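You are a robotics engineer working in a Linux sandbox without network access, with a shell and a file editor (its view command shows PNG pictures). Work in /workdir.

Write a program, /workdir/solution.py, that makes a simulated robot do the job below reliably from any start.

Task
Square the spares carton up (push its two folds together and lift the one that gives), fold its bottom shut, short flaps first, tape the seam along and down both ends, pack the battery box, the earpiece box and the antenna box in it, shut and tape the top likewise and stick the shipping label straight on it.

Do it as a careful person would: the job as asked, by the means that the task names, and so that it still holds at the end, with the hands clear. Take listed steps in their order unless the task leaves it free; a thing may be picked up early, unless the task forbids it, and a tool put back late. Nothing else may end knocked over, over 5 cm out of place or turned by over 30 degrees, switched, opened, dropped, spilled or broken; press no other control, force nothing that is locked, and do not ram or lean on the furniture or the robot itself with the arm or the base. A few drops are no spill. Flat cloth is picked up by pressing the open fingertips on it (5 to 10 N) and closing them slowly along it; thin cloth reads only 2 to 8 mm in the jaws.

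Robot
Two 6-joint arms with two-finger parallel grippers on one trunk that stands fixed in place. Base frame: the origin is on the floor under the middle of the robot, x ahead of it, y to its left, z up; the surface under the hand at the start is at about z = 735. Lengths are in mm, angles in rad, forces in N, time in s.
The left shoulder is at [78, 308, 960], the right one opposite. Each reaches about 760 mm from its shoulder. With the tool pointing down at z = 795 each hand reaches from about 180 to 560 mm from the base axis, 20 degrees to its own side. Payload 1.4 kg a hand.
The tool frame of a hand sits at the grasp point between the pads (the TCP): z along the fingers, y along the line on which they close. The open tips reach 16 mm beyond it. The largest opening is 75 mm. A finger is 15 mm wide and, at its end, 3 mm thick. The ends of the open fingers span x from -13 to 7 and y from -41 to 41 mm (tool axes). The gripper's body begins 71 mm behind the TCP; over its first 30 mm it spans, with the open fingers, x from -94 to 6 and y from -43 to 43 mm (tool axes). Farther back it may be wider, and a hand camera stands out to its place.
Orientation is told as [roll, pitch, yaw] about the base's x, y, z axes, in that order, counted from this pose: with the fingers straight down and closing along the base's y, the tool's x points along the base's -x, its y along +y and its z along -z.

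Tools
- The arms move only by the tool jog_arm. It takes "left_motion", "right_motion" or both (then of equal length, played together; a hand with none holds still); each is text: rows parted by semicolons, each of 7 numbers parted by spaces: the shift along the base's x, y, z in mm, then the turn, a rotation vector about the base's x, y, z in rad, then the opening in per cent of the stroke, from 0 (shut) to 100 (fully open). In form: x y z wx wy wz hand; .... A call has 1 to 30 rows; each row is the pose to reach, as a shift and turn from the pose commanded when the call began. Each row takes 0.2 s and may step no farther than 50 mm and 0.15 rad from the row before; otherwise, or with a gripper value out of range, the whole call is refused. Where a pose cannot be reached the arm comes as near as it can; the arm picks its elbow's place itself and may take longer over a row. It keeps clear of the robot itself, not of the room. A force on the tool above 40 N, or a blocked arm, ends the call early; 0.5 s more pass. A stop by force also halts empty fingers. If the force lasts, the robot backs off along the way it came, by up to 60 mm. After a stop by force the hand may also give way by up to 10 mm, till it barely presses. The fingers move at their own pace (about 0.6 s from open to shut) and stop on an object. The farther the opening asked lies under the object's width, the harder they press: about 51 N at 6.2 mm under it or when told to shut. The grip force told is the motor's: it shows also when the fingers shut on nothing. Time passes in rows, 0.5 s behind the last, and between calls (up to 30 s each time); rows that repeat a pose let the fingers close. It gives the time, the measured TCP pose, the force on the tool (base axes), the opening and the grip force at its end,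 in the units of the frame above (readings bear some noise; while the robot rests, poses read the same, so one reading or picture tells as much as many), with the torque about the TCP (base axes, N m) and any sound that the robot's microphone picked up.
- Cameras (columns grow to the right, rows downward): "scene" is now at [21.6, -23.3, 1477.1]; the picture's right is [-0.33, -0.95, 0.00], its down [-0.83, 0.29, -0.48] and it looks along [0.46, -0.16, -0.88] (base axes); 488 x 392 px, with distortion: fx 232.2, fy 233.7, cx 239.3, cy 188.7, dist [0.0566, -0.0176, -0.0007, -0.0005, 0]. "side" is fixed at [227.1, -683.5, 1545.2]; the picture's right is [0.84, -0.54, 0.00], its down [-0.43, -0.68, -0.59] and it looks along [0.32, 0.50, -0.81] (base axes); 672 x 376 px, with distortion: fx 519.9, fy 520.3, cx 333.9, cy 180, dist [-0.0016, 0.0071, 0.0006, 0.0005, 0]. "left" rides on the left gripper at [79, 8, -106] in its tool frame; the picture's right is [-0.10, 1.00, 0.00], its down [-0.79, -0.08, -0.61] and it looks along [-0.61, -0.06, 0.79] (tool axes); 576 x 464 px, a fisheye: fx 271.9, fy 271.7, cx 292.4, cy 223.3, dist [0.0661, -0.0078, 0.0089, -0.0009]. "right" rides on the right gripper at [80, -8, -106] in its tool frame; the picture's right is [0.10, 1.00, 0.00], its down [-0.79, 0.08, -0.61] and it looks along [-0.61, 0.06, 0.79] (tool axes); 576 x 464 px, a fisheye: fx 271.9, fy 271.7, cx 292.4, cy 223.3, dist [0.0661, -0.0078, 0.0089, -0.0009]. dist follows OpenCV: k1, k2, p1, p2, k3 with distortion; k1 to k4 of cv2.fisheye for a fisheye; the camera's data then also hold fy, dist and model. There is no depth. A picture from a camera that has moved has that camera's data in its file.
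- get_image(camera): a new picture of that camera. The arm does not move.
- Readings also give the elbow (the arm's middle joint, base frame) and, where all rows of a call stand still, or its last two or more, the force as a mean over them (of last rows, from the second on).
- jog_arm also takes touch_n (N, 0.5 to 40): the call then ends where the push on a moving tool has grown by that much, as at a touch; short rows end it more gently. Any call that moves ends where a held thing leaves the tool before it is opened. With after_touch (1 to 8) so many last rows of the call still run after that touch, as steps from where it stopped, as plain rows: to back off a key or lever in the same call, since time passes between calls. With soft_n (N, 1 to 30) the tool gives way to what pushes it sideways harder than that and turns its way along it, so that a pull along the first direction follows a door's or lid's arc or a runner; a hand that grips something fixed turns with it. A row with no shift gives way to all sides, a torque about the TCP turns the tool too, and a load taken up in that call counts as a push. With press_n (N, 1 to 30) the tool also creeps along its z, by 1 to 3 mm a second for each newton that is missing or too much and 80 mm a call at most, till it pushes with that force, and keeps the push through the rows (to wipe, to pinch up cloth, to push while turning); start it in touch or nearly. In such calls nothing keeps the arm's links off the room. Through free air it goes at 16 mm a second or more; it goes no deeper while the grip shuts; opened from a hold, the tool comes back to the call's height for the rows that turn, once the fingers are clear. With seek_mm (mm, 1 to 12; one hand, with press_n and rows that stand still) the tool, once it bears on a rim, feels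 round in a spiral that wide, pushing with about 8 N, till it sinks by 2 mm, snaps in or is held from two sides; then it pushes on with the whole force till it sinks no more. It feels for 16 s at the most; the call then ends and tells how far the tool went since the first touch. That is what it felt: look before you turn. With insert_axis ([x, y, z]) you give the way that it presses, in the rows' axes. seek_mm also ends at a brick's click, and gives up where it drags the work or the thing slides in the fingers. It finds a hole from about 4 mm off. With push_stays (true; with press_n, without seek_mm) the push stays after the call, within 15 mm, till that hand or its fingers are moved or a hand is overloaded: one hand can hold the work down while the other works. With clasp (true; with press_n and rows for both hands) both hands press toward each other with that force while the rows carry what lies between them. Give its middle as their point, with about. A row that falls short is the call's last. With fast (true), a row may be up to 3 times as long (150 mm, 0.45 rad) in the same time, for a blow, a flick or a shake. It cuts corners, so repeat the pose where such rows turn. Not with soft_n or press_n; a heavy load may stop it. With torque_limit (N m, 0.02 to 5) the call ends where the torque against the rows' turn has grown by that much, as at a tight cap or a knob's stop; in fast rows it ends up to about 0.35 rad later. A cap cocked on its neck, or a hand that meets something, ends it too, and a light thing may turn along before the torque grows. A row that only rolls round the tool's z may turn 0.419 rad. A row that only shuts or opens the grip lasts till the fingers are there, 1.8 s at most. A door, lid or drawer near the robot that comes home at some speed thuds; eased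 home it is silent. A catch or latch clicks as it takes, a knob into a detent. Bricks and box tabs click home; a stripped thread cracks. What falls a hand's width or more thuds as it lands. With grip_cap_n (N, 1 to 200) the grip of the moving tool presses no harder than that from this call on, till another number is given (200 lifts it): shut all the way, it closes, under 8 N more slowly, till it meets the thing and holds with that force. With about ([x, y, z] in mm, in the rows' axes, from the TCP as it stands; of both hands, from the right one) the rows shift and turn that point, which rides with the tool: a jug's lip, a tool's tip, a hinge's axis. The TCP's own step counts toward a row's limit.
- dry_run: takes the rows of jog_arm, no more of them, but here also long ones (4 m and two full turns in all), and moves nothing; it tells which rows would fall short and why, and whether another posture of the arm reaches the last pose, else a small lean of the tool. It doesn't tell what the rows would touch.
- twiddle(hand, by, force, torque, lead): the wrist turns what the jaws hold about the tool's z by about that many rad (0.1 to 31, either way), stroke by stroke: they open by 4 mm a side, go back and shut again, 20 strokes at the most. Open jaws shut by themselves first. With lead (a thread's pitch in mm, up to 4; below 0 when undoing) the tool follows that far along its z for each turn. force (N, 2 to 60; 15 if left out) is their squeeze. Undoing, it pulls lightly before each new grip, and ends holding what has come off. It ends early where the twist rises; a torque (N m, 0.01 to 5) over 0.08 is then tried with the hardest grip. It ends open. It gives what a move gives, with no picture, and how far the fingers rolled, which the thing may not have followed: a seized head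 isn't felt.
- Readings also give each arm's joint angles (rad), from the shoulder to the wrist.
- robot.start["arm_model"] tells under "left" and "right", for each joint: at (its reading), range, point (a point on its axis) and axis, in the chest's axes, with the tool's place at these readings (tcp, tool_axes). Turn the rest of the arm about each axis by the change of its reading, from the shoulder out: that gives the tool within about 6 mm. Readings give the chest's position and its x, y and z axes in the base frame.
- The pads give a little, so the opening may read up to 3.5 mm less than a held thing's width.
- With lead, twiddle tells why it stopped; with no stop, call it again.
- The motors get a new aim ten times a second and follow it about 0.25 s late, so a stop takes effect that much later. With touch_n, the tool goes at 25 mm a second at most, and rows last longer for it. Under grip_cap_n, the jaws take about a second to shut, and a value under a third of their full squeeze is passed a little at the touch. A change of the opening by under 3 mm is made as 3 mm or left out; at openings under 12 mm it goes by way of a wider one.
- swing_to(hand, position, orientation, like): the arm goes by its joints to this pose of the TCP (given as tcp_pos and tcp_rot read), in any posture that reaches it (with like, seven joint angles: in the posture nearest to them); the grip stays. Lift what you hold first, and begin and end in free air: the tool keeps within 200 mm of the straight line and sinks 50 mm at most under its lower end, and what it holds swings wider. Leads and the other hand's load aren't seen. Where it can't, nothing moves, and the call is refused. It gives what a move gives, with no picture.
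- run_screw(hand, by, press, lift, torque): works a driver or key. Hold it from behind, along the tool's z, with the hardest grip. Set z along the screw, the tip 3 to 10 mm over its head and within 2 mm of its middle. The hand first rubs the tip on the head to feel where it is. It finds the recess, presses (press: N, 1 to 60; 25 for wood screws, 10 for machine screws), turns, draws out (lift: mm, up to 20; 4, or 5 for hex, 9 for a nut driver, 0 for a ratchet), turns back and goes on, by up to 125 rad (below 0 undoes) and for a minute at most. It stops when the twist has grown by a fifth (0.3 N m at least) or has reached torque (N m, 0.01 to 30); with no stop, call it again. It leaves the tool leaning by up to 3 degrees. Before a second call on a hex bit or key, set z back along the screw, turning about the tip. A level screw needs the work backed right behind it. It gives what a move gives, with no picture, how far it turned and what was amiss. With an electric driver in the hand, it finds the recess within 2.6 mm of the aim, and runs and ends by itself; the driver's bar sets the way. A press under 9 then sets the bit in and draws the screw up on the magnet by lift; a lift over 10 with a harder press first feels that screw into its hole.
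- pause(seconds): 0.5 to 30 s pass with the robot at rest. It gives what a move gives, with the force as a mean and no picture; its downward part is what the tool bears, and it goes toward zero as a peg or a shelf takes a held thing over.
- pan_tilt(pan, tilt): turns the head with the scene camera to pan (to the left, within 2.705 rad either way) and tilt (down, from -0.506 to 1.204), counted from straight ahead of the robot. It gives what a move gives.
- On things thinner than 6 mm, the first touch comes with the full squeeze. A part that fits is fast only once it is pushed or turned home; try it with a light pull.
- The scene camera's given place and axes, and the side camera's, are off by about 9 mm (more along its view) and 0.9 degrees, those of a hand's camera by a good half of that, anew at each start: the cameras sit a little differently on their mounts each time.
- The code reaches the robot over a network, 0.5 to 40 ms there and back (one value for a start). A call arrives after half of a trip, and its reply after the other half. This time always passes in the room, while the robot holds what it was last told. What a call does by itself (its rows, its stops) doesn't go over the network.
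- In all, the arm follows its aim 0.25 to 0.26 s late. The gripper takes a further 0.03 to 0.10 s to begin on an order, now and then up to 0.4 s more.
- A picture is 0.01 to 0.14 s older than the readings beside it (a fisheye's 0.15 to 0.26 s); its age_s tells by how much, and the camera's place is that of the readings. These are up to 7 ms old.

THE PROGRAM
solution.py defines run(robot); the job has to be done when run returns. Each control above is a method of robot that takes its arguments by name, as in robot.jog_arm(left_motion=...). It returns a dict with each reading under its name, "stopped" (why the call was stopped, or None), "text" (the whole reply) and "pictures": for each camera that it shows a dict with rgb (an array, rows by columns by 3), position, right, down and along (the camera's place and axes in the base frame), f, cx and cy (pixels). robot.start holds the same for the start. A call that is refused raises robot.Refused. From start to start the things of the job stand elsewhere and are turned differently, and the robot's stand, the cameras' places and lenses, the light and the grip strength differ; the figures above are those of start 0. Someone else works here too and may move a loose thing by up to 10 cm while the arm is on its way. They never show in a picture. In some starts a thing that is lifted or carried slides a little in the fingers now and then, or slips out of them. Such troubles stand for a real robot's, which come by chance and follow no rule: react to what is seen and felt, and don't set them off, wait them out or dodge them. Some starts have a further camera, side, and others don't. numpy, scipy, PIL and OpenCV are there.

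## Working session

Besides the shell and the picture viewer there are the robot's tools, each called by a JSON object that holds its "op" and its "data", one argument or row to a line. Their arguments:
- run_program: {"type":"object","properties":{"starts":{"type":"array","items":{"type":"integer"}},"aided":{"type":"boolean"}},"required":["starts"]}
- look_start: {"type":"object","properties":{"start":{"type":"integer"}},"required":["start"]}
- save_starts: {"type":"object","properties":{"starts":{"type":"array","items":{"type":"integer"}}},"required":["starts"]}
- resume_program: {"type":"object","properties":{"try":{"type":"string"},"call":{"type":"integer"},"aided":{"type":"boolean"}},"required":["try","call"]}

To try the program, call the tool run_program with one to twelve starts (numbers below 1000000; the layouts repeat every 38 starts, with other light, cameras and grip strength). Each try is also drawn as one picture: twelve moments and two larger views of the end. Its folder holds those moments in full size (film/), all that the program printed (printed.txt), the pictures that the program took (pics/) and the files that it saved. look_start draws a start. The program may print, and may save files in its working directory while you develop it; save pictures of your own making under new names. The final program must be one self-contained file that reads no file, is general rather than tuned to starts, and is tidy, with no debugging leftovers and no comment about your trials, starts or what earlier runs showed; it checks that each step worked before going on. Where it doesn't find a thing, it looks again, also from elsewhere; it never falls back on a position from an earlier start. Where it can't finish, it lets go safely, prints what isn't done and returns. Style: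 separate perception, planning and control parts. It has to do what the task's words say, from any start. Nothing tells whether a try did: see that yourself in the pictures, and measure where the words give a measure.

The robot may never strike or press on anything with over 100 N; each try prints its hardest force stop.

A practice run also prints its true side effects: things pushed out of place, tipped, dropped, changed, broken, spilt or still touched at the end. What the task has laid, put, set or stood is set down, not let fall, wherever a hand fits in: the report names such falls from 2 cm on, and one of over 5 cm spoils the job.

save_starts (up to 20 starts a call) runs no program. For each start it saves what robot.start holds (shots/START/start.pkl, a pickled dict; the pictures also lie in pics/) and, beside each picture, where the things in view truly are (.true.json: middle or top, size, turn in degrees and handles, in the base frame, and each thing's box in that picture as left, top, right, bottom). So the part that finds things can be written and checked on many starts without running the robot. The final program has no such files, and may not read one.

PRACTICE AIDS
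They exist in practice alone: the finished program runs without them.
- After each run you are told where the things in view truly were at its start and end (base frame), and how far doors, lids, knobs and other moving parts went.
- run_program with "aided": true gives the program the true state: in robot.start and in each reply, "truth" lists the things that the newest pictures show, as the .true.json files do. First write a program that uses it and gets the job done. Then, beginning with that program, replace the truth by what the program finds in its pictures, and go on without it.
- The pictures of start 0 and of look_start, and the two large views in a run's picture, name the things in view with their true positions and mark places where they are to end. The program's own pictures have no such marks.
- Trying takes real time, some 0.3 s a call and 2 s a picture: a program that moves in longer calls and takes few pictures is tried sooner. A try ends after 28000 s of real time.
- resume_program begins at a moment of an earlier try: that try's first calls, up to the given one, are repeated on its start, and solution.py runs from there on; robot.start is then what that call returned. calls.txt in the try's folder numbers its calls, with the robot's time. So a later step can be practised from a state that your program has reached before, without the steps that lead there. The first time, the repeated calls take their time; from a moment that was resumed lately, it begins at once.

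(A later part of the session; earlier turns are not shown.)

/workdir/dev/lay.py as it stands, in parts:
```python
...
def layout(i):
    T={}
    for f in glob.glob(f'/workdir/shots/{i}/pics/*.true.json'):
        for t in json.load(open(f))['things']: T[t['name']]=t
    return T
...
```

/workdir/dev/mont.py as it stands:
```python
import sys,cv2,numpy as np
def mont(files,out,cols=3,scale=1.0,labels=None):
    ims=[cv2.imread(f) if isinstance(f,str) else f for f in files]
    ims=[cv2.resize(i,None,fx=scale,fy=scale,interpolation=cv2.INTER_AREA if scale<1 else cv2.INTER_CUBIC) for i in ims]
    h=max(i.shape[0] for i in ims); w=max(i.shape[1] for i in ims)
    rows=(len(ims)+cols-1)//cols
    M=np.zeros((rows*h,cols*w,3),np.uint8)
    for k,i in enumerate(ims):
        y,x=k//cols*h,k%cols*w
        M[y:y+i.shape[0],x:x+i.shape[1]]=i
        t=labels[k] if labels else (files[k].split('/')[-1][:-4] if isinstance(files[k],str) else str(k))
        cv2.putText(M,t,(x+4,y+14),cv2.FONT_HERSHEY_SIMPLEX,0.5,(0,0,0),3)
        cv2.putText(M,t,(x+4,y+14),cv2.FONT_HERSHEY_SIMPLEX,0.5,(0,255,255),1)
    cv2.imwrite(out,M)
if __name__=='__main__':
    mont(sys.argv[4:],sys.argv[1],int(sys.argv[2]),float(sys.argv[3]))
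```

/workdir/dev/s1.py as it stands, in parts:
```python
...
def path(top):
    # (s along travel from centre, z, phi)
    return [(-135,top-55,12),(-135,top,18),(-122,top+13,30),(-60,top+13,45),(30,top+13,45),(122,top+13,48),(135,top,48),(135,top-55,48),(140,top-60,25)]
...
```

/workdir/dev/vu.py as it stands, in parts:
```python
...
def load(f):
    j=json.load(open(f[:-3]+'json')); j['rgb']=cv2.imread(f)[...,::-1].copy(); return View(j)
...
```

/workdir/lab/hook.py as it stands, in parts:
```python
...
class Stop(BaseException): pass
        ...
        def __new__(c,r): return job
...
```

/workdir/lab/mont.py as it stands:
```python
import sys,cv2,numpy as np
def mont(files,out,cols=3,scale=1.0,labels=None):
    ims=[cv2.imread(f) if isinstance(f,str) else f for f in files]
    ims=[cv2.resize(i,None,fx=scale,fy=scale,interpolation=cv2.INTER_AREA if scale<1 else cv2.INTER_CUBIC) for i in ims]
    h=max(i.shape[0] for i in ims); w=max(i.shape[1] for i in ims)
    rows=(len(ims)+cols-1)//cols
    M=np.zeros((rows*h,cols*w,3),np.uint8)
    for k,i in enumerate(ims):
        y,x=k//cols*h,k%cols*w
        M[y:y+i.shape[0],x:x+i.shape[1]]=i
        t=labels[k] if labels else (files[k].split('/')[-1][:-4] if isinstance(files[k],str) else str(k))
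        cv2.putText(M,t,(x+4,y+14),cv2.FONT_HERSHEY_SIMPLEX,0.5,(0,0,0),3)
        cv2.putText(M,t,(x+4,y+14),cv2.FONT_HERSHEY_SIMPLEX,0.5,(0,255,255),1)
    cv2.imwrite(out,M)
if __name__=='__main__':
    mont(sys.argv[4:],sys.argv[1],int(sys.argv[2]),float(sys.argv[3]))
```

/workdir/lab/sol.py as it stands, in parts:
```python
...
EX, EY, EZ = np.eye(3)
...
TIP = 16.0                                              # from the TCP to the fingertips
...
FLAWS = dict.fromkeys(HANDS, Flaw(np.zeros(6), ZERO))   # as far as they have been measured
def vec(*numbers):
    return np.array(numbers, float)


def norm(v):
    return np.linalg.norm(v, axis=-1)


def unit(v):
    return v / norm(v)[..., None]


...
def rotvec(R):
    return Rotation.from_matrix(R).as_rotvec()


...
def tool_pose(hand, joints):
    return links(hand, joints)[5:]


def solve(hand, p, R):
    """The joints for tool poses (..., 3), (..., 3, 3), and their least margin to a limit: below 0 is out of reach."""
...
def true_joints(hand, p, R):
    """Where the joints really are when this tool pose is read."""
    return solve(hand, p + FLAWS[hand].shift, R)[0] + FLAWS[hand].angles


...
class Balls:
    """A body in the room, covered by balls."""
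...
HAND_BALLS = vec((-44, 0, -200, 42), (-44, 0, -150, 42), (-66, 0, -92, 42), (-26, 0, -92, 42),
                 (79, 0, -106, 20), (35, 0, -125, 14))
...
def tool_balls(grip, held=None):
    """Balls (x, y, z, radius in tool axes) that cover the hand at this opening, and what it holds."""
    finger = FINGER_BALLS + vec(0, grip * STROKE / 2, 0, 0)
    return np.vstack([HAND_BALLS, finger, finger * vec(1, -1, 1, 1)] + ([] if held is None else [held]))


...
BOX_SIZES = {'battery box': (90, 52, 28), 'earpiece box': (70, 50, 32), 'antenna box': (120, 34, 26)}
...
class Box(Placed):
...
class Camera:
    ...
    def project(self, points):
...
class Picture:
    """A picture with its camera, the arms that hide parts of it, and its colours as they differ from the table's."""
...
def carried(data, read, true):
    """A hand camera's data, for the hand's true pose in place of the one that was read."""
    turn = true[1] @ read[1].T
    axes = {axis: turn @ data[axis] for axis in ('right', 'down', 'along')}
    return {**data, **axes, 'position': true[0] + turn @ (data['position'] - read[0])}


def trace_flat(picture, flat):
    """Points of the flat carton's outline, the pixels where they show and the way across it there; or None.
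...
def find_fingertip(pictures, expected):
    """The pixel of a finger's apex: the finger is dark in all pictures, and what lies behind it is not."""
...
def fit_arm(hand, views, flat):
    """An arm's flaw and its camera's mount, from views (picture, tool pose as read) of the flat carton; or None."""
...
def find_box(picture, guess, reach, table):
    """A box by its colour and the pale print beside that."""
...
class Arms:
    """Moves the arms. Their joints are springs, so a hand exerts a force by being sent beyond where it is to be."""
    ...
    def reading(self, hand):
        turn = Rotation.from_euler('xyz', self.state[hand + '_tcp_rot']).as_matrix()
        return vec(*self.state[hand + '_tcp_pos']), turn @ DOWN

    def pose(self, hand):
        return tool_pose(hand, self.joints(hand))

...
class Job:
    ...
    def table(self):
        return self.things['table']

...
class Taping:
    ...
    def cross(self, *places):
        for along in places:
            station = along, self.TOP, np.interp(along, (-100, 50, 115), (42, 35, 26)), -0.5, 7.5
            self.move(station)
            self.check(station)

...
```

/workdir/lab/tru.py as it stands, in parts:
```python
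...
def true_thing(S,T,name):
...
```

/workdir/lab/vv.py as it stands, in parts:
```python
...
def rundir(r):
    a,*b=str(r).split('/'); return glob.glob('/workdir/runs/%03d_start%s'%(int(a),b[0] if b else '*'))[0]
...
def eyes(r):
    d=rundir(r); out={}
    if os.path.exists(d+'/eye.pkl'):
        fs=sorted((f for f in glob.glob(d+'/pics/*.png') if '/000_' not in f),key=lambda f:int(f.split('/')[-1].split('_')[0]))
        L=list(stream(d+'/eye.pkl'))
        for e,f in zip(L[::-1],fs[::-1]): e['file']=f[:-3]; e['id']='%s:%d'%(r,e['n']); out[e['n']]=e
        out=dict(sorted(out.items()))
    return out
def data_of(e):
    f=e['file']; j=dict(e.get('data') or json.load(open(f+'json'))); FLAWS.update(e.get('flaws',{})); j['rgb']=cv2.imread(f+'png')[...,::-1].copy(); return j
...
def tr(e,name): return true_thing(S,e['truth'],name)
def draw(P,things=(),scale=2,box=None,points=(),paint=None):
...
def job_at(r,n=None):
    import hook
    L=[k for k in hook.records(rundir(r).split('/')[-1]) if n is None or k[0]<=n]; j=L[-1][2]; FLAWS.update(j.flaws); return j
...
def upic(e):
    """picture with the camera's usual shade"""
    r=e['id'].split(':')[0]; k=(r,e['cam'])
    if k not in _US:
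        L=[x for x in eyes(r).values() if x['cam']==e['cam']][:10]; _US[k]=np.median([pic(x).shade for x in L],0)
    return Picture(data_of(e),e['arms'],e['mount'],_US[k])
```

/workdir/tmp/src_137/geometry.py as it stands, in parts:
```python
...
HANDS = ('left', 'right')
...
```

View /workdir/tmp/m.png

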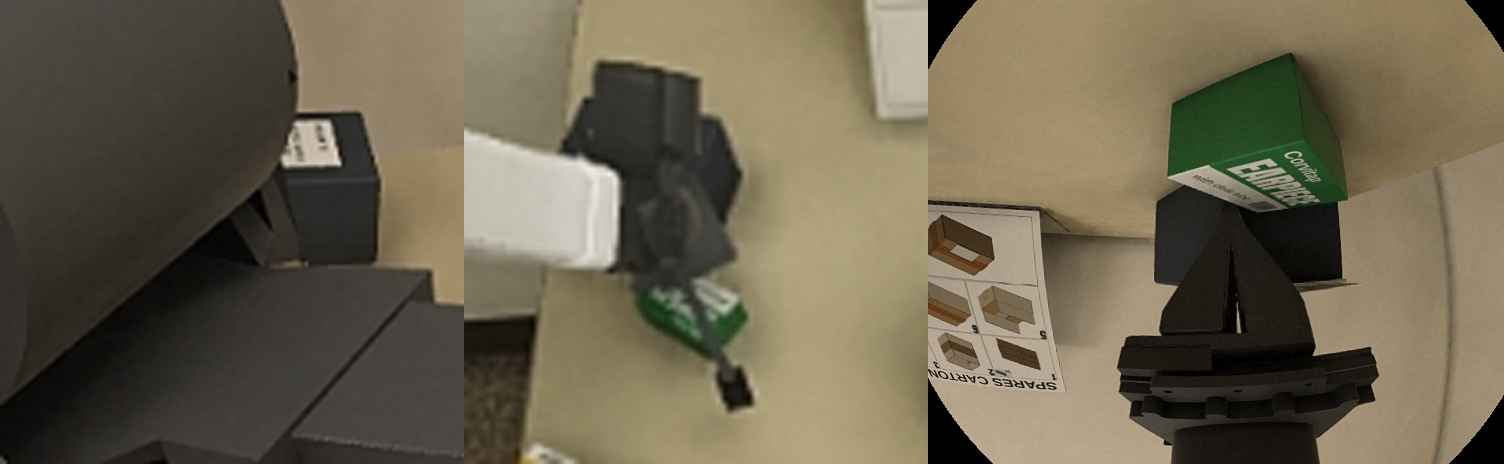

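```bash
cd /workdir && export OMP_NUM_THREADS=1 PYTHONPATH=$PYTHONPATH:lab:tmp && cat runs/137_start5031/pics/397_left.json; grep -n "^def carried" -A8 src/*.py; cat > tmp/un.py <<'E'
"""pictures of unaided runs, with the calibration of a dev run of the same start"""
from vv import *
def upicture(run,name,j,E):
    f=rundir(run)+'/pics/'+name; d=json.load(open(f+'.json')); d['rgb']=cv2.imread(f+'.png')[...,::-1].copy()
    cam=name.split('_')[1]; sh=np.median(j.eyes.shades[cam][:10],0)
    if cam=='scene':
        e=[e for e in E.values() if e['cam']=='scene'][3]
        return Picture(d,e['arms'],j.eyes.mounts['scene'],sh),None
    # the tool's reading from the camera's place
    d0=json.load(open(glob.glob(rundir(run)+f'/pics/000_{cam}.json')[0]))
    e=[e for e in E.values() if e['cam']==cam][0]; d0=json.load(open(e['file']+'json'))
    A=Arms.__new__(Arms); A.state=e['state']; p0,R0=A.reading(cam)
    ax=lambda d:np.array([d['right'],d['down'],d['along']]).T
    R=ax(d)@ax(d0).T@R0; R=Rotation.from_matrix(R).as_matrix(); p=np.array(d['position'])-R@R0.T@(np.array(d0['position'])-p0)
    tp,tR=tool_pose(cam,true_joints(cam,p,R))
    fingers=tool_balls(90)[len(HAND_BALLS):]
    return Picture(carried(d,(p,R),(tp,tR)),Balls(tp+fingers[:,:3]@tR.T,fingers[:,3]),j.eyes.mounts[cam],sh),(tp,tR)
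E
cat > tmp/a2.py <<'E'
from un import *
j=job_at('138/5031'); E=eyes('138/5031')
ims=[]
for a,b in ((394,397),(405,408),(416,419),(427,430),(438,441),(449,452),(460,463),(471,474)):
    P,_=upicture('137/5031',f'{a}_scene',j,E)
    box=find_box(P,Box(j.table.x+190,j.table.y-190,0,'earpiece box'),300,j.table)
    H,(p,R)=upicture('137/5031',f'{b}_left',j,E)
    hb=find_box(H,box,25,j.table)
    ims.append(draw(P,[box],8,(box.origin,20)))
    print(a,box.spot,hb and hb.spot,'tip',p+TIP*R[:,2],'tilt',np.degrees(np.arccos(-R[2,2])).round(),'head',np.degrees(np.arctan2(R[1,2],R[0,2])).round())
mont(ims,'tmp/m.png',4,1)
print(BOX_SIZES)
E
python3 tmp/a2.py
```

```text
{"position": [336.3, 196.3, 883.6], "right": [-0.408, 0.9129, -0.0161], "down": [0.2833, 0.1434, 0.9483], "along": [0.868, 0.3823, -0.3172], "f": 271.9, "cx": 292.4, "cy": 223.3, "fy": 271.7, "dist": [0.0661, -0.0078, 0.0089, -0.0009], "model": "fisheye", "age_s": 0.252}src/perception.py:275:def carried(data, read, true):
src/perception.py-276-    """A hand camera's data, for the hand's true pose in place of the one that was read."""
src/perception.py-277-    turn = true[1] @ read[1].T
src/perception.py-278-    axes = {axis: turn @ data[axis] for axis in ('right', 'down', 'along')}
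src/perception.py-279-    return {**data, **axes, 'position': true[0] + turn @ (data['position'] - read[0])}
src/perception.py-280-
src/perception.py-281-
src/perception.py-282-def trace_flat(picture, flat):
src/perception.py-283-    """Points of the flat carton's outline, the pixels where they show and the way across it there; or None.
394 [458.1 266.8  27.9] None tip [465.4 251.9 814.2] tilt 33.0 head 25.0
405 [504.  247.3 206.4] [503.4 229.4  28. ] tip [509.9 231.5 810.9] tilt 33.0 head 24.0
416 [516.5 254.   26.1] [516.4 234.3  27.2] tip [526.8 236.9 810.4] tilt 39.0 head 24.0
427 [509.8 237.2  52.7] [513.3 219.7  53.9] tip [517.5 215.9 810.8] tilt 39.0 head 51.0
438 [521.8 241.6  53. ] [526.4 224.9  53.7] tip [531.2 216.7 810.3] tilt 45.0 head 50.0
449 [513.  249.6  50.7] [520.1 227.1  51.8] tip [523.  226.7 809.9] tilt 45.0 head 48.0
460 [503.1 261.1  46. ] [502.4 246.   48.5] tip [515.1 240.4 810.5] tilt 45.0 head 44.0
471 [498.2 264.8  45.4] [496.1 250.2  48.8] tip [507.9 241.5 811.8] tilt 46.0 head 43.0
{'battery box': (90, 52, 28), 'earpiece box': (70, 50, 32), 'antenna box': (120, 34, 26)}
```

```bash
cd /workdir && sed -n 150,382p src/perception.py; nproc; free -g | head -2
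```

```text
    def edges(self, faces, spacing):
        """Marks on the faces' edges, where these can be seen.

        Also the direction across each edge in the picture, outward on the outline, and which ones are on the outline.
        """
        sides = np.roll(faces, -1, 1) - faces
        counts = np.maximum(norm(sides) / spacing, 1).astype(int)
        marks = np.array([(f, c, (i + 0.5) / n) for (f, c), n in np.ndenumerate(counts) for i in range(n)])
        face, corner, share = marks[:, 0].astype(int), marks[:, 1].astype(int), marks[:, 2:]
        points, start = faces[face, corner] + share * sides[face, corner], self.camera.position
        rays, ranges = unit(points - start), norm(points - start)
        aside = unit(np.cross(rays, sides[face, corner]) + 1e-9) * 2.5 / self.camera.focus[0]
        one, other = (first_hits(start, unit(rays + sign * aside), faces)[0] for sign in (1, -1))
        normals = unit(np.cross(sides[:, 0], sides[:, 1]))
        outside = (one < 0) != (other < 0)
        folded = (one >= 0) & (other >= 0) & (np.abs((normals[one] * normals[other]).sum(-1)) < 0.9)
        keep = (outside | folded) & (first_hits(start, rays, faces)[1] > ranges - 8) & self.shows(points)
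        pixels = self.camera.project(points)
        across = self.camera.project(points + aside * (ranges * np.where(one < 0, 1, -1))[:, None]) - pixels
        along = unit(self.camera.project(points + 0.01 * sides[face, corner]) - pixels + 1e-9)
        across = unit(across - along * (across * along).sum(-1, keepdims=True) + 1e-9)
        return (face[keep], corner[keep], share[keep]), across[keep], outside[keep]

    def snap(self, pixels, across, outside, paint, reach):
        """How far across from each pixel the best edge lies, and how clear it is, from 0 to 1."""
        offsets = np.arange(-reach - 2, reach + 2.1, 0.5)
        along = across[:, ::-1] * vec(1, -1)
        probes = pixels[:, None] + offsets[:, None] * across[:, None]
        colours = np.mean([self.at(self.rgb, probes + k * along[:, None]) for k in (-1, 0, 1)], 0)
        steps = norm(colours[:, 2:] - colours[:, :-2])[:, 2:-2] / (colours.mean((1, 2))[:, None] + 30)
        painted = self.at(paint, probes)
        falls = np.where(outside[:, None], ramp(painted[:, 1:-7] - painted[:, 7:-1], 0.1, 0.5), 0.6)
        peaks = (steps[:, 1:-1] >= steps[:, :-2]) & (steps[:, 1:-1] >= steps[:, 2:])
        clear = ramp(steps[:, 1:-1], 0.03, 0.12) * falls * peaks
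        offsets = offsets[4:-4]
        best = (clear * np.sqrt(steps[:, 1:-1]) * np.exp(-(offsets / reach) ** 2)).argmax(1)
        rows = np.arange(len(best))
        before, peak, after = (steps[rows, best + k] for k in (0, 1, 2))
        lopsided = np.clip((after - before) / (2 * peak - before - after + 1e-9), -1, 1)
        return offsets[best] + 0.25 * lopsided, clear[rows, best]

    def silhouette(self, faces):
        """The pixels that faces cover where no arm hides them."""
        mask, balls = np.zeros(self.light.shape, np.uint8), self.arms
        for face in self.camera.project(faces):
            cv2.fillConvexPoly(mask, np.round(face * 8).astype(np.int32), 1, shift=3)
        for pixel, radius in zip(self.camera.project(balls.middles), self.spans(balls.middles, balls.radii)):
            cv2.circle(mask, np.clip(pixel, -9999, 9999).astype(int).tolist(), int(radius), 0, -1)
        return mask

    def likeness(self, thing, paint, fitted=False):
        """How well the picture bears a thing out, by paint and edges. Once it is fitted, all its edges must show."""
        faces = thing.faces()
        marks, across, outside = self.edges(faces, 7.0)
        if not len(across):
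            return 0.0
        clear = self.snap(self.camera.project(marked(faces, marks)), across, outside, paint, 1.0)[1]
        merits = 10 * (clear - 0.6) if fitted else 3 * (clear - 0.25)
        return ((paint - 0.5) * self.silhouette(faces)).sum() + merits.sum()

    def refine(self, thing, paint, spreads, reaches=(4, 3, 2, 1.5), spacing=7.0, expected=None):
        """Fits the named fields of a thing to the edges in the picture; each may stray by about its spread.

        Gives the thing, and how many points of its outline show and which share of these lies on an edge.
        """
        names, spread = list(spreads), vec(*spreads.values())
        values, first = (vec(*(getattr(one, name) for name in names)) for one in (thing, expected or thing))

        def varied(v):
            return replace(thing, **dict(zip(names, v.tolist())))

        def pixels_of(v):
            return self.camera.project(marked(varied(v).faces(), marks))

        for reach in reaches:
            marks, across, outside = self.edges(varied(values).faces(), spacing)
            if outside.sum() < 4:
                return thing, 0, 0.0
            pixels = pixels_of(values)
            offsets, clear = self.snap(pixels, across, outside, paint, reach)
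            slopes = np.column_stack([((pixels_of(values + step) - pixels) * across).sum(-1) / step.sum()
                                      for step in np.diag(0.02 * spread)])
            change = np.zeros(len(names))
            for _ in range(5):
                weights = clear / (1 + ((offsets - slopes @ change) / (0.3 * reach)) ** 2)
                change = np.linalg.solve((slopes.T * weights) @ slopes + np.diag(spread ** -2),
                                         (slopes.T * weights) @ offsets + (first - values) / spread ** 2)
            values = values + change
        on_edge = (np.abs(offsets - slopes @ change) < 1) & (clear > 0.3)
        return varied(values), outside.sum(), on_edge[outside].mean()


@dataclass(frozen=True)
class Seeming:
    """Faces as they seem to lie to a camera that sits off its told pose, which is at the origin."""
    shape: np.ndarray
    origin: np.ndarray
    x: float = 0.0
    y: float = 0.0
    z: float = 0.0
    roll: float = 0.0
    pitch: float = 0.0
    yaw: float = 0.0

    @property
    def turn(self):
        return rz(self.yaw) @ ry(self.pitch) @ rx(self.roll)

    def faces(self):
        return self.origin + (self.shape - self.origin + vec(self.x, self.y, self.z)) @ self.turn.T


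def find_mount(picture):
    """How the head camera really sits, as a shift and a turn in its own axes; None if the platform doesn't show."""
    camera, paint = picture.camera, picture.paint('platform')
    told = Seeming(sheet(vec(153, -396, 910), 792 * EY, -221 * EX)[None], camera.position)
    deck, _ = picture.locate(told, paint - 0.5, 48, (-2, -1, 0, 1, 2))
    spreads = dict(x=9, y=9, z=11, roll=0.9, pitch=0.9, yaw=0.9)
    deck, shown, fitting = picture.refine(deck, paint, spreads, (6, 5, 4, 3, 2, 1.5), 5.0, told)
    if shown < 100 or fitting < 0.55:
        return None
    return -camera.R.T @ vec(deck.x, deck.y, deck.z), camera.R.T @ deck.turn.T @ camera.R


def carried(data, read, true):
    """A hand camera's data, for the hand's true pose in place of the one that was read."""
    turn = true[1] @ read[1].T
    axes = {axis: turn @ data[axis] for axis in ('right', 'down', 'along')}
    return {**data, **axes, 'position': true[0] + turn @ (data['position'] - read[0])}


def trace_flat(picture, flat):
    """Points of the flat carton's outline, the pixels where they show and the way across it there; or None.

    The camera may be turned far from its told pose.
    """
    camera, brown, best = picture.camera, picture.paint('brown'), ZERO
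    (block,), told = flat.blocks(), Seeming(flat.faces(), camera.position)

    def fall(width, angles):
        turns = np.swapaxes(rz(angles[:, 2]) @ ry(angles[:, 1]) @ rx(angles[:, 0]), 1, 2)
        inner, outer = (camera.position + (outline(block.grown(by).faces()[5:], 24) - camera.position) @ turns
                        for by in (-width, width))
        return ((picture.sample(brown, inner) - picture.sample(brown, outer)) * picture.shows(outer)).sum(1)

    for step, margin in ((2.5, 12), (0.8, 5)):
        choices = best + grid(*[np.arange(-6, 7) * step] * 3).T
        best = choices[piecemeal(partial(fall, margin), choices, 300).argmax()]
    spreads = dict(x=15, y=15, z=15, roll=4, pitch=4, yaw=4)
    seen, shown, fitting = picture.refine(replace(told, roll=best[0], pitch=best[1], yaw=best[2]), brown, spreads,
                                          (14, 10, 8, 6, 4, 3, 2), 6.0)
    if shown < 100 or fitting < 0.45:
        return None
    marks, across, outside = picture.edges(seen.faces(), 6.0)
    pixels = camera.project(marked(seen.faces(), marks))
    offsets, clear = picture.snap(pixels, across, outside, brown, 3)
    kept = outside & (clear > 0.5)
    return marked(told.shape, marks)[kept], (pixels + offsets[:, None] * across)[kept], across[kept]


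def find_fingertip(pictures, expected):
    """The pixel of a finger's apex: the finger is dark in all pictures, and what lies behind it is not."""
    offsets = np.dstack(np.meshgrid(*[np.arange(-32, 32, 0.25)] * 2))
    patches = [picture.at(picture.rgb.max(-1), expected + offsets) for picture in pictures]
    patch = np.percentile(patches, 70, 0)
    dark = (patch < np.percentile(patch, (3, 70)).mean()).astype(np.uint8)
    parts = cv2.connectedComponents(cv2.morphologyEx(dark, cv2.MORPH_OPEN, np.ones((9, 9))))[1]
    finger = offsets[parts == 1 + np.bincount(parts[-1], minlength=2)[1:].argmax()]
    top = finger[finger[:, 1] < finger[:, 1].min(initial=32) + 4]
    return expected + top.mean(0) if len(top) and np.ptp(top[:, 0]) < 12 else None


def fit_arm(hand, views, flat):
    """An arm's flaw and its camera's mount, from views (picture, tool pose as read) of the flat carton; or None."""
    traces = [(picture.data, read, trace) for picture, read in views if (trace := trace_flat(picture, flat))]
    first, (p, R) = views[0]
    apexes = p + vec((5, -39.5, 15.5), (5, 39.5, 15.5)) @ R.T
    tips = [find_fingertip([picture for picture, _ in views], pixel) for pixel in first.camera.project(apexes)]
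    spreads = np.r_[np.radians((2, 2, 3, 5, 4, 5)), [8] * 3, 3.2, 3.2, 5.5, np.radians([0.35] * 3)]

    def named(values):
        angles, shift, place, turn = np.split(values * spreads, (6, 9, 12))
        return Flaw(angles, shift), (place, from_rotvec(turn))

    def misses(values):
        flaw, mount = named(values)
        parts = []
        for data, read, (points, pixels, across) in traces:
            p, R = tool_pose(hand, solve(hand, *read)[0] + flaw.angles)
            camera = Camera(carried(data, read, (p + flaw.shift, R)), mount)
            parts.append(((camera.project(points) - pixels) * across).sum(-1))
        return np.concatenate(parts)

    def all_misses(values):
        pixels = Camera(first.data, named(values)[1]).project(apexes)
        return np.concatenate([misses(values) / 9, values] + [a - b for a, b in zip(pixels, tips) if b is not None])

    if len(traces) < 5:
        return None
    best = least_squares(all_misses, np.zeros(len(spreads))).x
    return named(best) if misses(best).std() < 6 else None


def find_table(picture):
    """The table by its front and left edges, where the picture gets darker."""
    def edge(lines, outward):
        shown = picture.shows(lines)
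        level = np.where(shown, picture.sample(picture.paint('table'), lines), np.nan)
        falls = np.nansum(level[:-4] - level[4:], 1) / (5 + shown[4:].sum(1))
        return lines[2 + falls.argmax(), 0] @ np.abs(outward)

    front = edge(grid(range(420, 190, -3), range(-450, 120, 6), [TABLE]).T.reshape(77, -1, 3), -EX)
    strip = grid(front + np.arange(10, 150, 4), range(90, 540, 3), [TABLE]).T.reshape(-1, 150, 3)
    table = Table(front, edge(strip.swapaxes(0, 1), EY), 0)
    table, shown, fitting = picture.refine(table, picture.paint('table'), dict(x=10, y=10, yaw=3), (6, 4, 2))
    return table if shown > 50 and fitting > 0.25 else None


def find_leaflet(picture, table):
    """The leaflet by its foot: white above it, and none of that before or beside it."""
    white = picture.paint('white')
    along, across = grid(np.linspace(-205, 205, 30), (10, 20))
    ends, up = grid((-1, 1), np.linspace(10, 70, 15))
    inner = np.r_[np.c_[0.45 * across, along, 0.89 * across], np.c_[0.45 * up, 200 * ends, 0.89 * up]]
    outer = np.r_[np.c_[-across, along, 0 * across], np.c_[0.45 * up, 222 * ends, 0.89 * up]]
    x, y, yaw = grid(table.x + np.arange(330, 600, 10), table.y + np.arange(-680, -300, 12), range(-16, 17, 4))
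    inner, outer = (np.c_[x, y, 0 * x + TABLE][:, None] + p @ np.swapaxes(rz(yaw), 1, 2) for p in (inner, outer))
    score = ((picture.sample(white, inner) - picture.sample(white, outer)) * picture.shows(outer)).mean(1)
    best = score.argmax()
    leaflet = Leaflet(x[best], y[best], yaw[best])
    return picture.refine(leaflet, white, dict(x=10, y=10, yaw=4), (4, 2))[0] if score[best] > 0.15 else None

2
               total        used        free      shared  buff/cache   available
Mem:               3           0           3           0           0           3
```

```bash
cd /workdir && export OMP_NUM_THREADS=1 PYTHONPATH=$PYTHONPATH:lab:tmp && cat > tmp/a3.py <<'E'
from vv import *
rows=[]
for d in sorted(glob.glob('/workdir/runs/*/eye.pkl')):
    r=d.split('/')[-2]
    if int(r[:3])<115: continue
    rid='%d/%s'%(int(r[:3]),r.split('start')[1])
    try: E=eyes(rid)
    except Exception as x: continue
    for e in E.values():
        if e['cam']=='left' and e['who'].startswith('grip_box') and os.path.exists(e['file']+'png'):
            FLAWS.update(e['flaws']); A=Arms.__new__(Arms); A.state=e['state']; p,R=A.pose('left')
            bs=[b for b in e['things'].values() if isinstance(b,Box)]
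            box=min(bs,key=lambda b:norm(b.xy-(p+TIP*R[:,2])[:2])); t=tr(e,box.name)
            if t is None or isinstance(t,str) or norm(t.xy-box.xy)>20: continue
            rows.append((rid,e['n'],box,t,p,R,e['who']))
pickle.dump(rows,open('tmp/hover.pkl','wb')); print(len(rows))
E
python3 tmp/a3.py; cat > tmp/a4.py <<'E'
from vv import *
rows=pickle.load(open('tmp/hover.pkl','rb'))
out=[]
last=None
for rid,n,box,t,p,R,who in rows[int(sys.argv[1])::2]:
    if rid!=last: E=eyes(rid); last=rid
    e=E[n]; P=upic(e); hb=find_box(P,box,25,e['things']['table'])
    out.append((rid,n,box,t,p,R,who,hb))
pickle.dump(out,open('tmp/hover%s.pkl'%sys.argv[1],'wb'))
E
(timeout 550 python3 tmp/a4.py 0 & timeout 550 python3 tmp/a4.py 1; wait); cat > tmp/a5.py <<'E'
from vv import *
L=sorted(pickle.load(open('tmp/hover0.pkl','rb'))+pickle.load(open('tmp/hover1.pkl','rb')),key=lambda r:(r[0],r[1]))
D=[]
for rid,n,box,t,p,R,who,hb in L:
    if hb is None: print(rid,n,'none',box.name,who); continue
    f=unit((-R[:,0]+R[:,2])*vec(1,1,0)); s=np.cross(EZ,f)
    d=hb.origin-t.origin; h=box.origin-t.origin
    D.append((d@f,d@s,h@f,h@s))
    if abs(d@f)>12 or abs(d@s)>10: print(rid,n,box.name[:4],who[9:],t.spot,np.array(D[-1]))
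D=np.array(D); print(len(D),D.mean(0),D.std(0),np.abs(D).max(0))
E
python3 tmp/a5.py
```

```text
230
116/1038 414 ante take_box [ 341.  103. -169.] [-13.5   0.2   0.9   0.6]
116/146 317 none battery box grip_box<take_box
116/150 83 none battery box grip_box<slide_box
116/150 318 none battery box grip_box<take_box
127/0 94 none earpiece box grip_box<slide_box
127/0 105 none earpiece box grip_box<slide_box
127/0 116 none battery box grip_box<slide_box
127/1045 83 none earpiece box grip_box<slide_box
127/1045 94 none battery box grip_box<slide_box
127/11 83 none earpiece box grip_box<slide_box
127/11 94 none earpiece box grip_box<slide_box
127/11 105 none earpiece box grip_box<slide_box
127/11 116 none earpiece box grip_box<slide_box
127/11 127 none antenna box grip_box<slide_box
127/11 138 none battery box grip_box<slide_box
127/15 83 none battery box grip_box<slide_box
127/18 104 none battery box grip_box<slide_box
127/18 115 none earpiece box grip_box<slide_box
127/18 126 none antenna box grip_box<slide_box
127/2004 83 none earpiece box grip_box<slide_box
127/2006 83 none earpiece box grip_box<slide_box
127/27 83 none antenna box grip_box<slide_box
127/27 94 none battery box grip_box<slide_box
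127/35 83 none antenna box grip_box<slide_box
127/4 83 none earpiece box grip_box<slide_box
133/3015 105 ante slide_box [650. 102.  -4.] [-23.3  -1.7   1.8  -0.2]
133/3027 385 ante take_box [280.  64. -66.] [-17.1   7.3  -0.3   2.8]
133/3029 412 ante take_box [264. 127. -73.] [-12.9   1.2  -3.9   4. ]
133/3033 83 batt slide_box [592. 181.  49.] [  3.8 -13.9   9.6  -7.1]
133/3033 105 ante slide_box [447.  90.  91.] [ 0.  13.6 -0.9  7.6]
133/3033 601 ante take_box [442. 191.  61.] [-12.3  12.2  -6.    5.2]
136/3991 396 ante take_box [410. 171. 145.] [-13.9   0.9   0.2   0.6]
136/3995 412 ante take_box [434. 184.  49.] [-15.5  -1.8   2.2  -3. ]
136/3999 409 ante take_box [ 460.  261. -151.] [-17.1   2.2   4.8   0.7]
138/5029 94 ante slide_box [650. 102.  -4.] [-16.3   3.8  -2.6  -0.3]
138/5029 403 ante take_box [642. 126. -18.] [-13.2   4.3  -2.7   5.5]
138/5030 340 none battery box grip_box<take_box
138/5030 396 ante take_box [424. 254. -82.] [-12.1   4.7   1.2  -0.4]
138/5031 384 earp take_box [457. 266.  28.] [ -3.6 -10.6   1.5   0.4]
138/5034 105 none battery box grip_box<slide_box
204 [-2.9  0.5  1.2  1.5] [5.  3.8 2.8 2.7] [23.3 13.9 11.3 13.5]
```

```bash
cd /workdir && export OMP_NUM_THREADS=1 PYTHONPATH=$PYTHONPATH:lab:tmp && cat > tmp/a6.py <<'E'
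from un import *
def views_of(run,cam,E,j):
    e=[e for e in E.values() if e['cam']==cam][0]; d0=json.load(open(e['file']+'json'))
    A=Arms.__new__(Arms); A.state=e['state']; p0,R0=A.reading(cam)
    ax=lambda d:np.array([d['right'],d['down'],d['along']]).T
    out=[]; shades=[]
    for f in sorted(glob.glob(rundir(run)+f'/pics/*_{cam}.json'))[1:11]:
        d=json.load(open(f)); d['rgb']=cv2.imread(f[:-4]+'png')[...,::-1].copy()
        R=Rotation.from_matrix(ax(d)@ax(d0).T@R0).as_matrix(); p=np.array(d['position'])-R@R0.T@(np.array(d0['position'])-p0)
        fingers=tool_balls(100)[len(HAND_BALLS):]
        P=Picture(d,Balls(p+fingers[:,:3]@R.T,fingers[:,3]),None,np.median(shades[:10],0) if len(shades)>2 else None); shades.append(P.shade)
        out.append((P,(p,R)))
    return out
if __name__=='__main__':
  j=job_at('138/5031'); E=eyes('138/5031'); print(j.layout.start)
  print(FLAWS['left'].angles*57.3,FLAWS['left'].shift,j.eyes.mounts['left'][0])
  flat=j.layout.start
  for run in('138/5031','137/5031'):
    V=views_of(run,'left',E,j)
    print([len(t[0]) if (t:=trace_flat(P,flat)) else None for P,_ in V])
    fl,m=fit_arm('left',V,flat); print(fl.angles*57.3,fl.shift,m[0],rotvec(m[1])*57.3)
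    ims=[]
    for P,read in V:
        p,R=tool_pose('left',solve('left',*read)[0]+fl.angles); Q=Picture(carried(P.data,read,(p+fl.shift,R)),P.arms,m)
        t=trace_flat(P,flat); im=draw(Q,[flat],0.6)
        if t:
            ms=((Q.camera.project(t[0])-t[1])*t[2]).sum(-1); print(round(ms.std(),1),end=' ')
            for px in t[1]: cv2.circle(im,(px*0.6).astype(int).tolist(),1,(0,0,255),-1)
        ims.append(im)
    print()
  mont(ims,'tmp/m.png',5,1)
E
python3 tmp/a6.py
```

```text
Tube(x=409.3455058573566, y=-104.06898588409804, yaw=-4.595844236077518, angle=2.0)
[-0.1 -0.5  0.1  1.8 -1.   2.2] [ 13.8  -3.  -12.3] [-4.6 -2.3 -2.8]
[332, 371, 308, 241, 354, 268, 206, 312, 254, 327]
[-0.  -0.6  0.4  1.4 -1.   2.2] [ 13.4  -3.2 -11. ] [-4.6 -2.3 -2.6] [-0.5 -0.3  0.1]
1.7 2.9 2.4 3.6 5.4 3.1 3.1 3.9 2.9 2.1 
[262, 341, 369, 241, 334, 315, 265, 245, 270, 270]
[ 2.2 -1.8  4.5 -1.2 -0.6  3.9] [  2.7 -15.2   3.5] [-4.6 -2.6  4.3] [-0.5 -0.3  0.3]
4.5 3.3 2.9 2.7 2.7 2.4 5.0 1.6 2.5 2.0 
```

View /workdir/tmp/m.png

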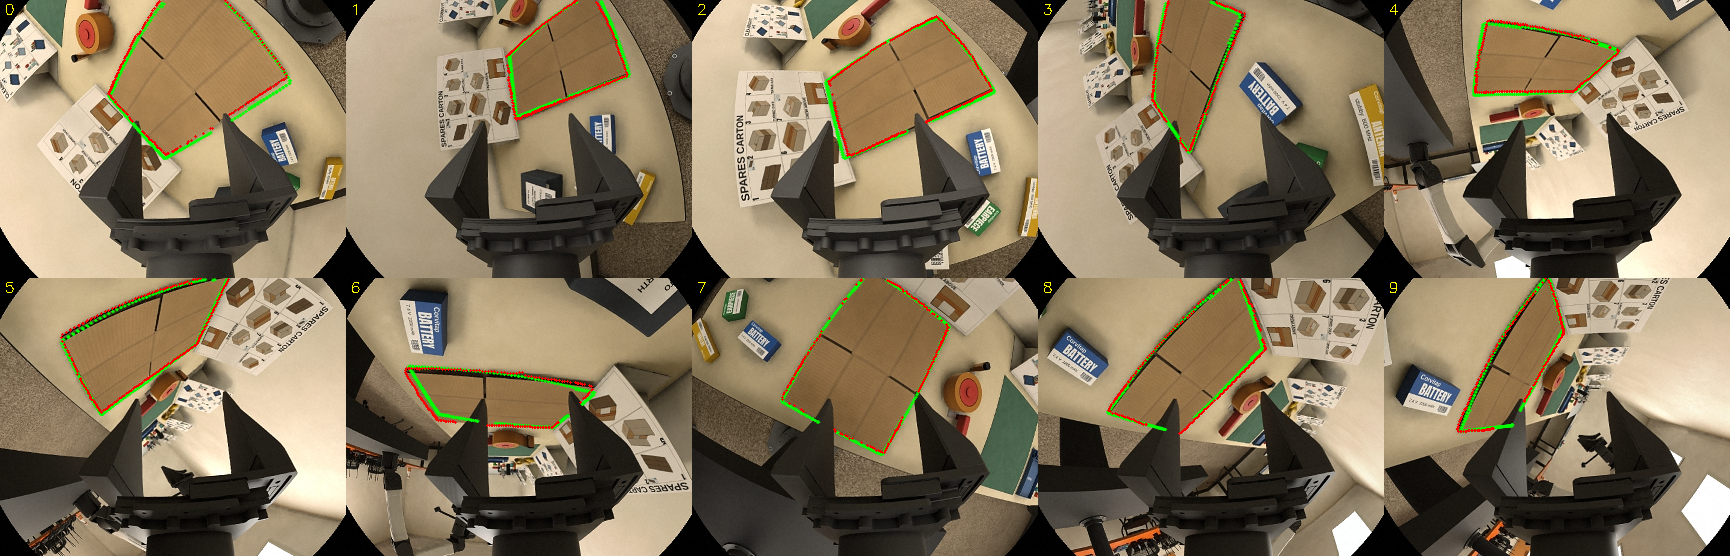

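```bash
cd /workdir; grep -n "class Flaw" -B3 -A50 src/geometry.py
```

```text
42-
43-
44-@dataclass(frozen=True)
45:class Flaw:
46-    """How an arm differs from what its motors read: by an angle in each joint, and by a shift as a whole."""
47-    angles: np.ndarray
48-    shift: np.ndarray
49-
50-
51-FLAWS = dict.fromkeys(HANDS, Flaw(np.zeros(6), ZERO))   # as far as they have been measured
52-
53-
54-def vec(*numbers):
55-    return np.array(numbers, float)
56-
57-
58-def norm(v):
59-    return np.linalg.norm(v, axis=-1)
60-
61-
62-def unit(v):
63-    return v / norm(v)[..., None]
64-
65-
66-def sin(angle):
67-    return np.sin(np.radians(angle))
68-
69-
70-def cos(angle):
71-    return np.cos(np.radians(angle))
72-
73-
74-def ramp(value, low, high):
75-    return np.clip((value - low) / (high - low), 0, 1)
76-
77-
78-def heading(v):
79-    return np.degrees(np.arctan2(v[1], v[0]))
80-
81-
82-def wrapped(angle, period=360):
83-    return (angle + period / 2) % period - period / 2
84-
85-
86-def spin(axis, radians):
87-    """Rotation matrices about a coordinate axis, for one angle or an array of them."""
88-    c, s = np.cos(radians), np.sin(radians)
89-    R = np.zeros(np.shape(radians) + (3, 3))
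90-    i, j = (axis + 1) % 3, (axis + 2) % 3
91-    R[..., axis, axis], R[..., i, i], R[..., j, j], R[..., j, i], R[..., i, j] = 1, c, c, s, -s
92-    return R
93-
94-
95-def rx(angle):
```

```bash
cd /workdir && export OMP_NUM_THREADS=1 PYTHONPATH=$PYTHONPATH:lab:tmp && ls -S -l tmp | head -8; grep -l "trace_flat\|fit_arm" tmp/*.py lab/*.py; sed -n 196,250p src/geometry.py; sed -n 20,42p src/geometry.py; cat > tmp/c1.py <<'E'
from vv import *
import time
ds=[d for d in sorted(glob.glob('/workdir/runs/*/eye.pkl')) if int(d.split('/')[-2][:3])>=100]
os.makedirs('tmp/cal',exist_ok=True)
for d in ds[::-1][int(sys.argv[1])::2]:
    r=d.split('/')[-2]; rid='%d/%s'%(int(r[:3]),r.split('start')[1])
    if os.path.exists(f'tmp/cal/{r}.pkl'): continue
    try: E=eyes(rid)
    except Exception as x: continue
    out={}
    for hand in HANDS:
        es=[e for e in E.values() if e['cam']==hand and e['who'].startswith('survey')][:10]
        if len(es)<10 or not os.path.exists(es[0]['file']+'png'): continue
        flat=es[0]['things']['carton']; V=[]; shades=[]
        for e in es:
            A=Arms.__new__(Arms); A.state=e['state']
            P=Picture(data_of(e),e['arms'],None,np.median(shades,0) if len(shades)>2 else None); shades.append(P.shade)
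            V.append((P,A.reading(hand)))
        first,(p,R)=V[0]; apexes=p+vec((5,-39.5,15.5),(5,39.5,15.5))@R.T
        tips=[find_fingertip([P for P,_ in V],px) for px in first.camera.project(apexes)]
        T={}
        for e in E.values():
            if e['n']<=es[-1]['n']: T.update(e['truth'])
        out[hand]=dict(flat=flat,true=true_thing(S,T,'carton'),tips=tips,views=[({k:v for k,v in P.data.items() if k!='rgb'},read,trace_flat(P,flat),e['state']) for (P,read),e in zip(V,es)])
    if out: pickle.dump(out,open(f'tmp/cal/{r}.pkl','wb'))
E
(timeout 540 python3 tmp/c1.py 0 & timeout 540 python3 tmp/c1.py 1; wait); ls tmp/cal | wc -l
```

```text
total 1504800
-rw-r--r-- 1 agent agent 778967403 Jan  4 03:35 ins.pkl
-rw-r--r-- 1 agent agent 741701581 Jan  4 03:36 ly.pkl
-rw-r--r-- 1 agent agent   3124016 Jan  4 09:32 bottoms.png
-rw-r--r-- 1 agent agent   3108323 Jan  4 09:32 far_top2.png
-rw-r--r-- 1 agent agent   3070635 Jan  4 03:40 ct.pkl
-rw-r--r-- 1 agent agent   2875496 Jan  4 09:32 far_top.png
-rw-r--r-- 1 agent agent   2503138 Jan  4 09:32 ends.png
tmp/a6.py
lab/cal.py
lab/extras.py
lab/sol.py


def beyond(points, half):
    """How far points lie outside a box with these half sizes round the origin; below 0 is inside."""
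    excess = np.abs(points) - half
    return norm(np.maximum(excess, 0)) + np.minimum(excess.max(-1), 0)


class Block:
    """A box in the room: its middle, its axes and its half sizes."""

    def __init__(self, middle, R, half):
        self.middle, self.R, self.half = np.array(middle, float), R, np.array(half, float)

    def gap(self, points):
        return beyond((points - self.middle) @ self.R, self.half)

    def grown(self, by):
        """The block with its upright sides set farther out."""
        return Block(self.middle, self.R, self.half + (by, by, 0))

    def sunk(self, depth):
        return Block(self.middle - depth * EZ, self.R, self.half)

    def faces(self):
        """The six faces, each as four corners."""
        square = vec((-1, -1), (1, -1), (1, 1), (-1, 1))
        unit_faces = np.array([np.insert(square, axis, side, 1) for axis in range(3) for side in (-1, 1)])
        return self.middle + (unit_faces * self.half) @ self.R.T


class Disc:
    """A round thing that lies flat."""

    def __init__(self, middle, radius, half_height):
        self.middle, self.half = middle, vec(radius, half_height)

    def gap(self, points):
        off = points - self.middle
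        return beyond(np.stack([norm(off[..., :2]), off[..., 2]], -1), self.half)


class Balls:
    """A body in the room, covered by balls."""

    def __init__(self, middles, radii):
        self.middles, self.radii = middles.reshape(-1, 3), np.broadcast_to(radii, middles.shape[:-1]).ravel()

    def gap(self, points):
        squares = (points ** 2).sum(-1)[..., None] - 2 * points @ self.middles.T + (self.middles ** 2).sum(-1)
        return (np.sqrt(np.maximum(squares, 0)) - self.radii).min(-1)


PLATFORM = Block((-32, 0, 593), np.eye(3), (200, 390, 300))
MAST = Block((0, 0, 1250), np.eye(3), (50, 50, 350))

EX, EY, EZ = np.eye(3)
ZERO = np.zeros(3)
DOWN = np.diag([-1.0, 1.0, -1.0])                       # tool axes with the fingers straight down
AHEAD = np.array([[0, 0, 1.0], [0, 1, 0], [-1, 0, 0]])  # tool axes with all joints at zero
HANDS = ('left', 'right')
OTHER = {'left': 'right', 'right': 'left'}
ARM_FOOT = {'left': np.array([60.0, 300.0, 960.0]), 'right': np.array([60.0, -300.0, 960.0])}
LOWEST = np.array([-2.58, -1.535, -1.535, -1.535, -1.535, -2.059])
HIGHEST = np.array([2.58, 2.059, 1.483, 1.535, 1.535, 2.059])
UPPER_ARM, FOREARM, FOREARM_BEND = 264.0, np.hypot(245, 60), np.arctan2(60, 245)
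TIP = 16.0                                              # from the TCP to the fingertips
HAND_CAMERA = np.array([79.0, 0.0, -106.0])             # in tool axes
STROKE = 0.75                                           # mm of opening for one per cent


class Failed(Exception):
    """A step could not be done; the text says what was amiss."""


class Stopped(Failed):
    """The robot ended a move early."""

125
```

```bash
cd /workdir && rm tmp/ins.pkl tmp/ly.pkl; sed -n 128,192p src/geometry.py; sed -n 1,50p src/perception.py | grep -n "class Camera" -A32; head -c 1500 lab/cal.py
```

```text
    """One column for each list of choices, with a row for each of their combinations."""
    return np.array(list(product(*choices)), float).T


def piecemeal(function, rows, size):
    """A function of many rows, worked out for so many at a time to spare memory."""
    return np.concatenate([function(rows[i:i + size]) for i in range(0, len(rows) or 1, size)])


def between(a, b, share):
    """The pose a share of the way from pose a to pose b."""
    return a[0] + (b[0] - a[0]) * share, from_rotvec(rotvec(b[1] @ a[1].T) * share) @ a[1]


def outline(faces, count=10):
    """Points on the edges of faces."""
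    share = np.linspace(0, 1, count, endpoint=False)[:, None, None, None]
    return (faces * (1 - share) + np.roll(faces, -1, 1) * share).reshape(-1, 3)


def links(hand, joints):
    """Shoulder, elbow, start of the forearm, wrist, wrist hub and TCP, and the tool's axes, for joints (..., 6)."""
    R = spin(2, joints[..., 0])
    shoulder = ARM_FOOT[hand] + FLAWS[hand].shift + R @ vec(20, 0, 0)
    R = R @ spin(1, joints[..., 1])
    elbow = shoulder + R @ vec(0, 0, UPPER_ARM)
    R = R @ spin(1, joints[..., 2])
    fore, wrist = elbow + R @ vec(40, 0, 55), elbow + R @ vec(245, 0, 60)
    R = R @ spin(1, joints[..., 3])
    hub = wrist + R @ vec(74, 0, 0)
    R = R @ spin(2, -joints[..., 4]) @ spin(0, joints[..., 5])
    return shoulder, elbow, fore, wrist, hub, hub + R @ vec(166.3, 0, -44), R @ AHEAD


def tool_pose(hand, joints):
    return links(hand, joints)[5:]


def solve(hand, p, R):
    """The joints for tool poses (..., 3), (..., 3, 3), and their least margin to a limit: below 0 is out of reach."""
    hub = p - 166.3 * R[..., 2] - 44 * R[..., 0] - ARM_FOOT[hand] - FLAWS[hand].shift
    swing = np.arctan2(hub[..., 1], hub[..., 0])
    M = spin(2, -swing) @ R @ AHEAD.T
    pitch = np.arctan2(-M[..., 2, 0], M[..., 0, 0])
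    out, up = np.hypot(hub[..., 0], hub[..., 1]) - 20 - 74 * np.cos(pitch), hub[..., 2] + 74 * np.sin(pitch)
    span = np.hypot(out, up)
    bend = np.arccos(np.clip((span ** 2 - UPPER_ARM ** 2 - FOREARM ** 2) / (2 * UPPER_ARM * FOREARM), -1, 1))
    shoulder = np.arctan2(out, up) - np.arctan2(FOREARM * np.sin(bend), UPPER_ARM + FOREARM * np.cos(bend))
    elbow = bend - np.pi / 2 + FOREARM_BEND
    joints = np.stack([swing, shoulder, elbow, pitch - shoulder - elbow, -np.arcsin(np.clip(M[..., 1, 0], -1, 1)),
                       np.arctan2(-M[..., 1, 2], M[..., 1, 1])], -1)
    motors = joints - FLAWS[hand].angles
    margin = np.minimum(motors - LOWEST, HIGHEST - motors).min(-1)
    return joints, np.minimum(margin, (UPPER_ARM + FOREARM - 8 - span) / 100)


def true_joints(hand, p, R):
    """Where the joints really are when this tool pose is read."""
    return solve(hand, p + FLAWS[hand].shift, R)[0] + FLAWS[hand].angles


def jacobian(hand, joints):
    """6 x 6: the TCP's shift and turn for a unit turn of each joint."""
    shoulder, elbow, _, wrist, hub, p, R = links(hand, joints)
    pitch_axis = spin(2, joints[0]) @ EY
25:class Camera:
26-    """Maps between the pixels of one picture and the base frame."""
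27-
28-    def __init__(self, data, mount=None):
29-        u, _, vt = np.linalg.svd(np.column_stack([data['right'], data['down'], data['along']]))
30-        shift, turn = mount or (ZERO, np.eye(3))
31-        self.position, self.R = vec(*data['position']) + u @ vt @ shift, u @ vt @ turn
32-        self.focus, self.centre = vec(data['f'], data.get('fy', data['f'])), vec(data['cx'], data['cy'])
33-        self.k = vec(*data.get('dist', [0] * 5))
34-        self.fisheye = data.get('model') == 'fisheye'
35-
36-    def project(self, points):
37-        seen, k = (points - self.position) @ self.R, self.k
38-        if self.fisheye:
39-            r = norm(seen[..., :2]) + 1e-9
40-            angle = np.minimum(np.arctan2(r, seen[..., 2]), 1.7)
41-            plane = seen[..., :2] * (angle * np.polyval([*k[3::-1], 1], angle ** 2) / r)[..., None]
42-        else:
43-            x, y = np.moveaxis(seen[..., :2] / np.maximum(seen[..., 2:], 1e-3), -1, 0)
44-            r2 = np.minimum(x * x + y * y, 3.5)
45-            gain = np.polyval([k[4], k[1], k[0], 1], r2)
46-            plane = np.stack([x * gain + 2 * k[2] * x * y + k[3] * (r2 + 2 * x * x),
47-                              y * gain + 2 * k[3] * x * y + k[2] * (r2 + 2 * y * y)], -1)
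48-        return plane * self.focus + self.centre
49-
50-    def onto(self, points, z):
"""cal.py RUN/START.. : arm calibration residuals"""
from vv import *
def sets(r):
    E=[e for e in eyes(r).values() if e['cam']!='scene' and e['who'].startswith('survey')]
    out=[]
    for e in E:
        if out and out[-1][-1]['cam']==e['cam'] and e['n']-out[-1][-1]['n']<=3: out[-1].append(e)
        else: out.append([e])
    return [s for s in out if len(s)>2]
def views_of(s):
    V=[]; sh=[]
    for e in s:
        st=e['state']; h=e['cam']
        P=Picture(data_of(e),e['arms'],e['mount'],np.median(sh[:10],0) if len(sh)>2 else None); sh.append(P.shade)
        V.append((P,(vec(*st[h+'_tcp_pos']),Rotation.from_euler('xyz',st[h+'_tcp_rot']).as_matrix()@DOWN)))
    return V
if __name__=='__main__':
  ls=S.least_squares; tf=S.trace_flat
  for r in sys.argv[1:]:
    for s in sets(r):
        V=views_of(s); got={}; T=[]
        def ls2(f,x,**k):
            res=ls(f,x,**k); got['r']=res; return res
        def tf2(p,f):
            t=tf(p,f); T.append(t); return t
        S.least_squares=ls2; S.trace_flat=tf2
        out=S.fit_arm(s[0]['cam'],V,s[0]['things']['carton'])
        txt=''
        if 'r' in got:
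            f=got['r'].fun*9; i=0
            for t in T:
                if t is None: txt+='   -- '; continue
                n=len(t[0]); txt+=' %4.1f '%np.sqrt((f[i:i+n]**2).mean()); i+=n
            txt+='| std %.1f max|x| %.1f (%d) tips %s'%(f[:i].std(),np.abs(got['r'].x).max(),np.abs(got['r'].x).argmax(),(f[i+15:]/9))
        print(r,s[0]['cam'][0],'OK  ' if out e
```

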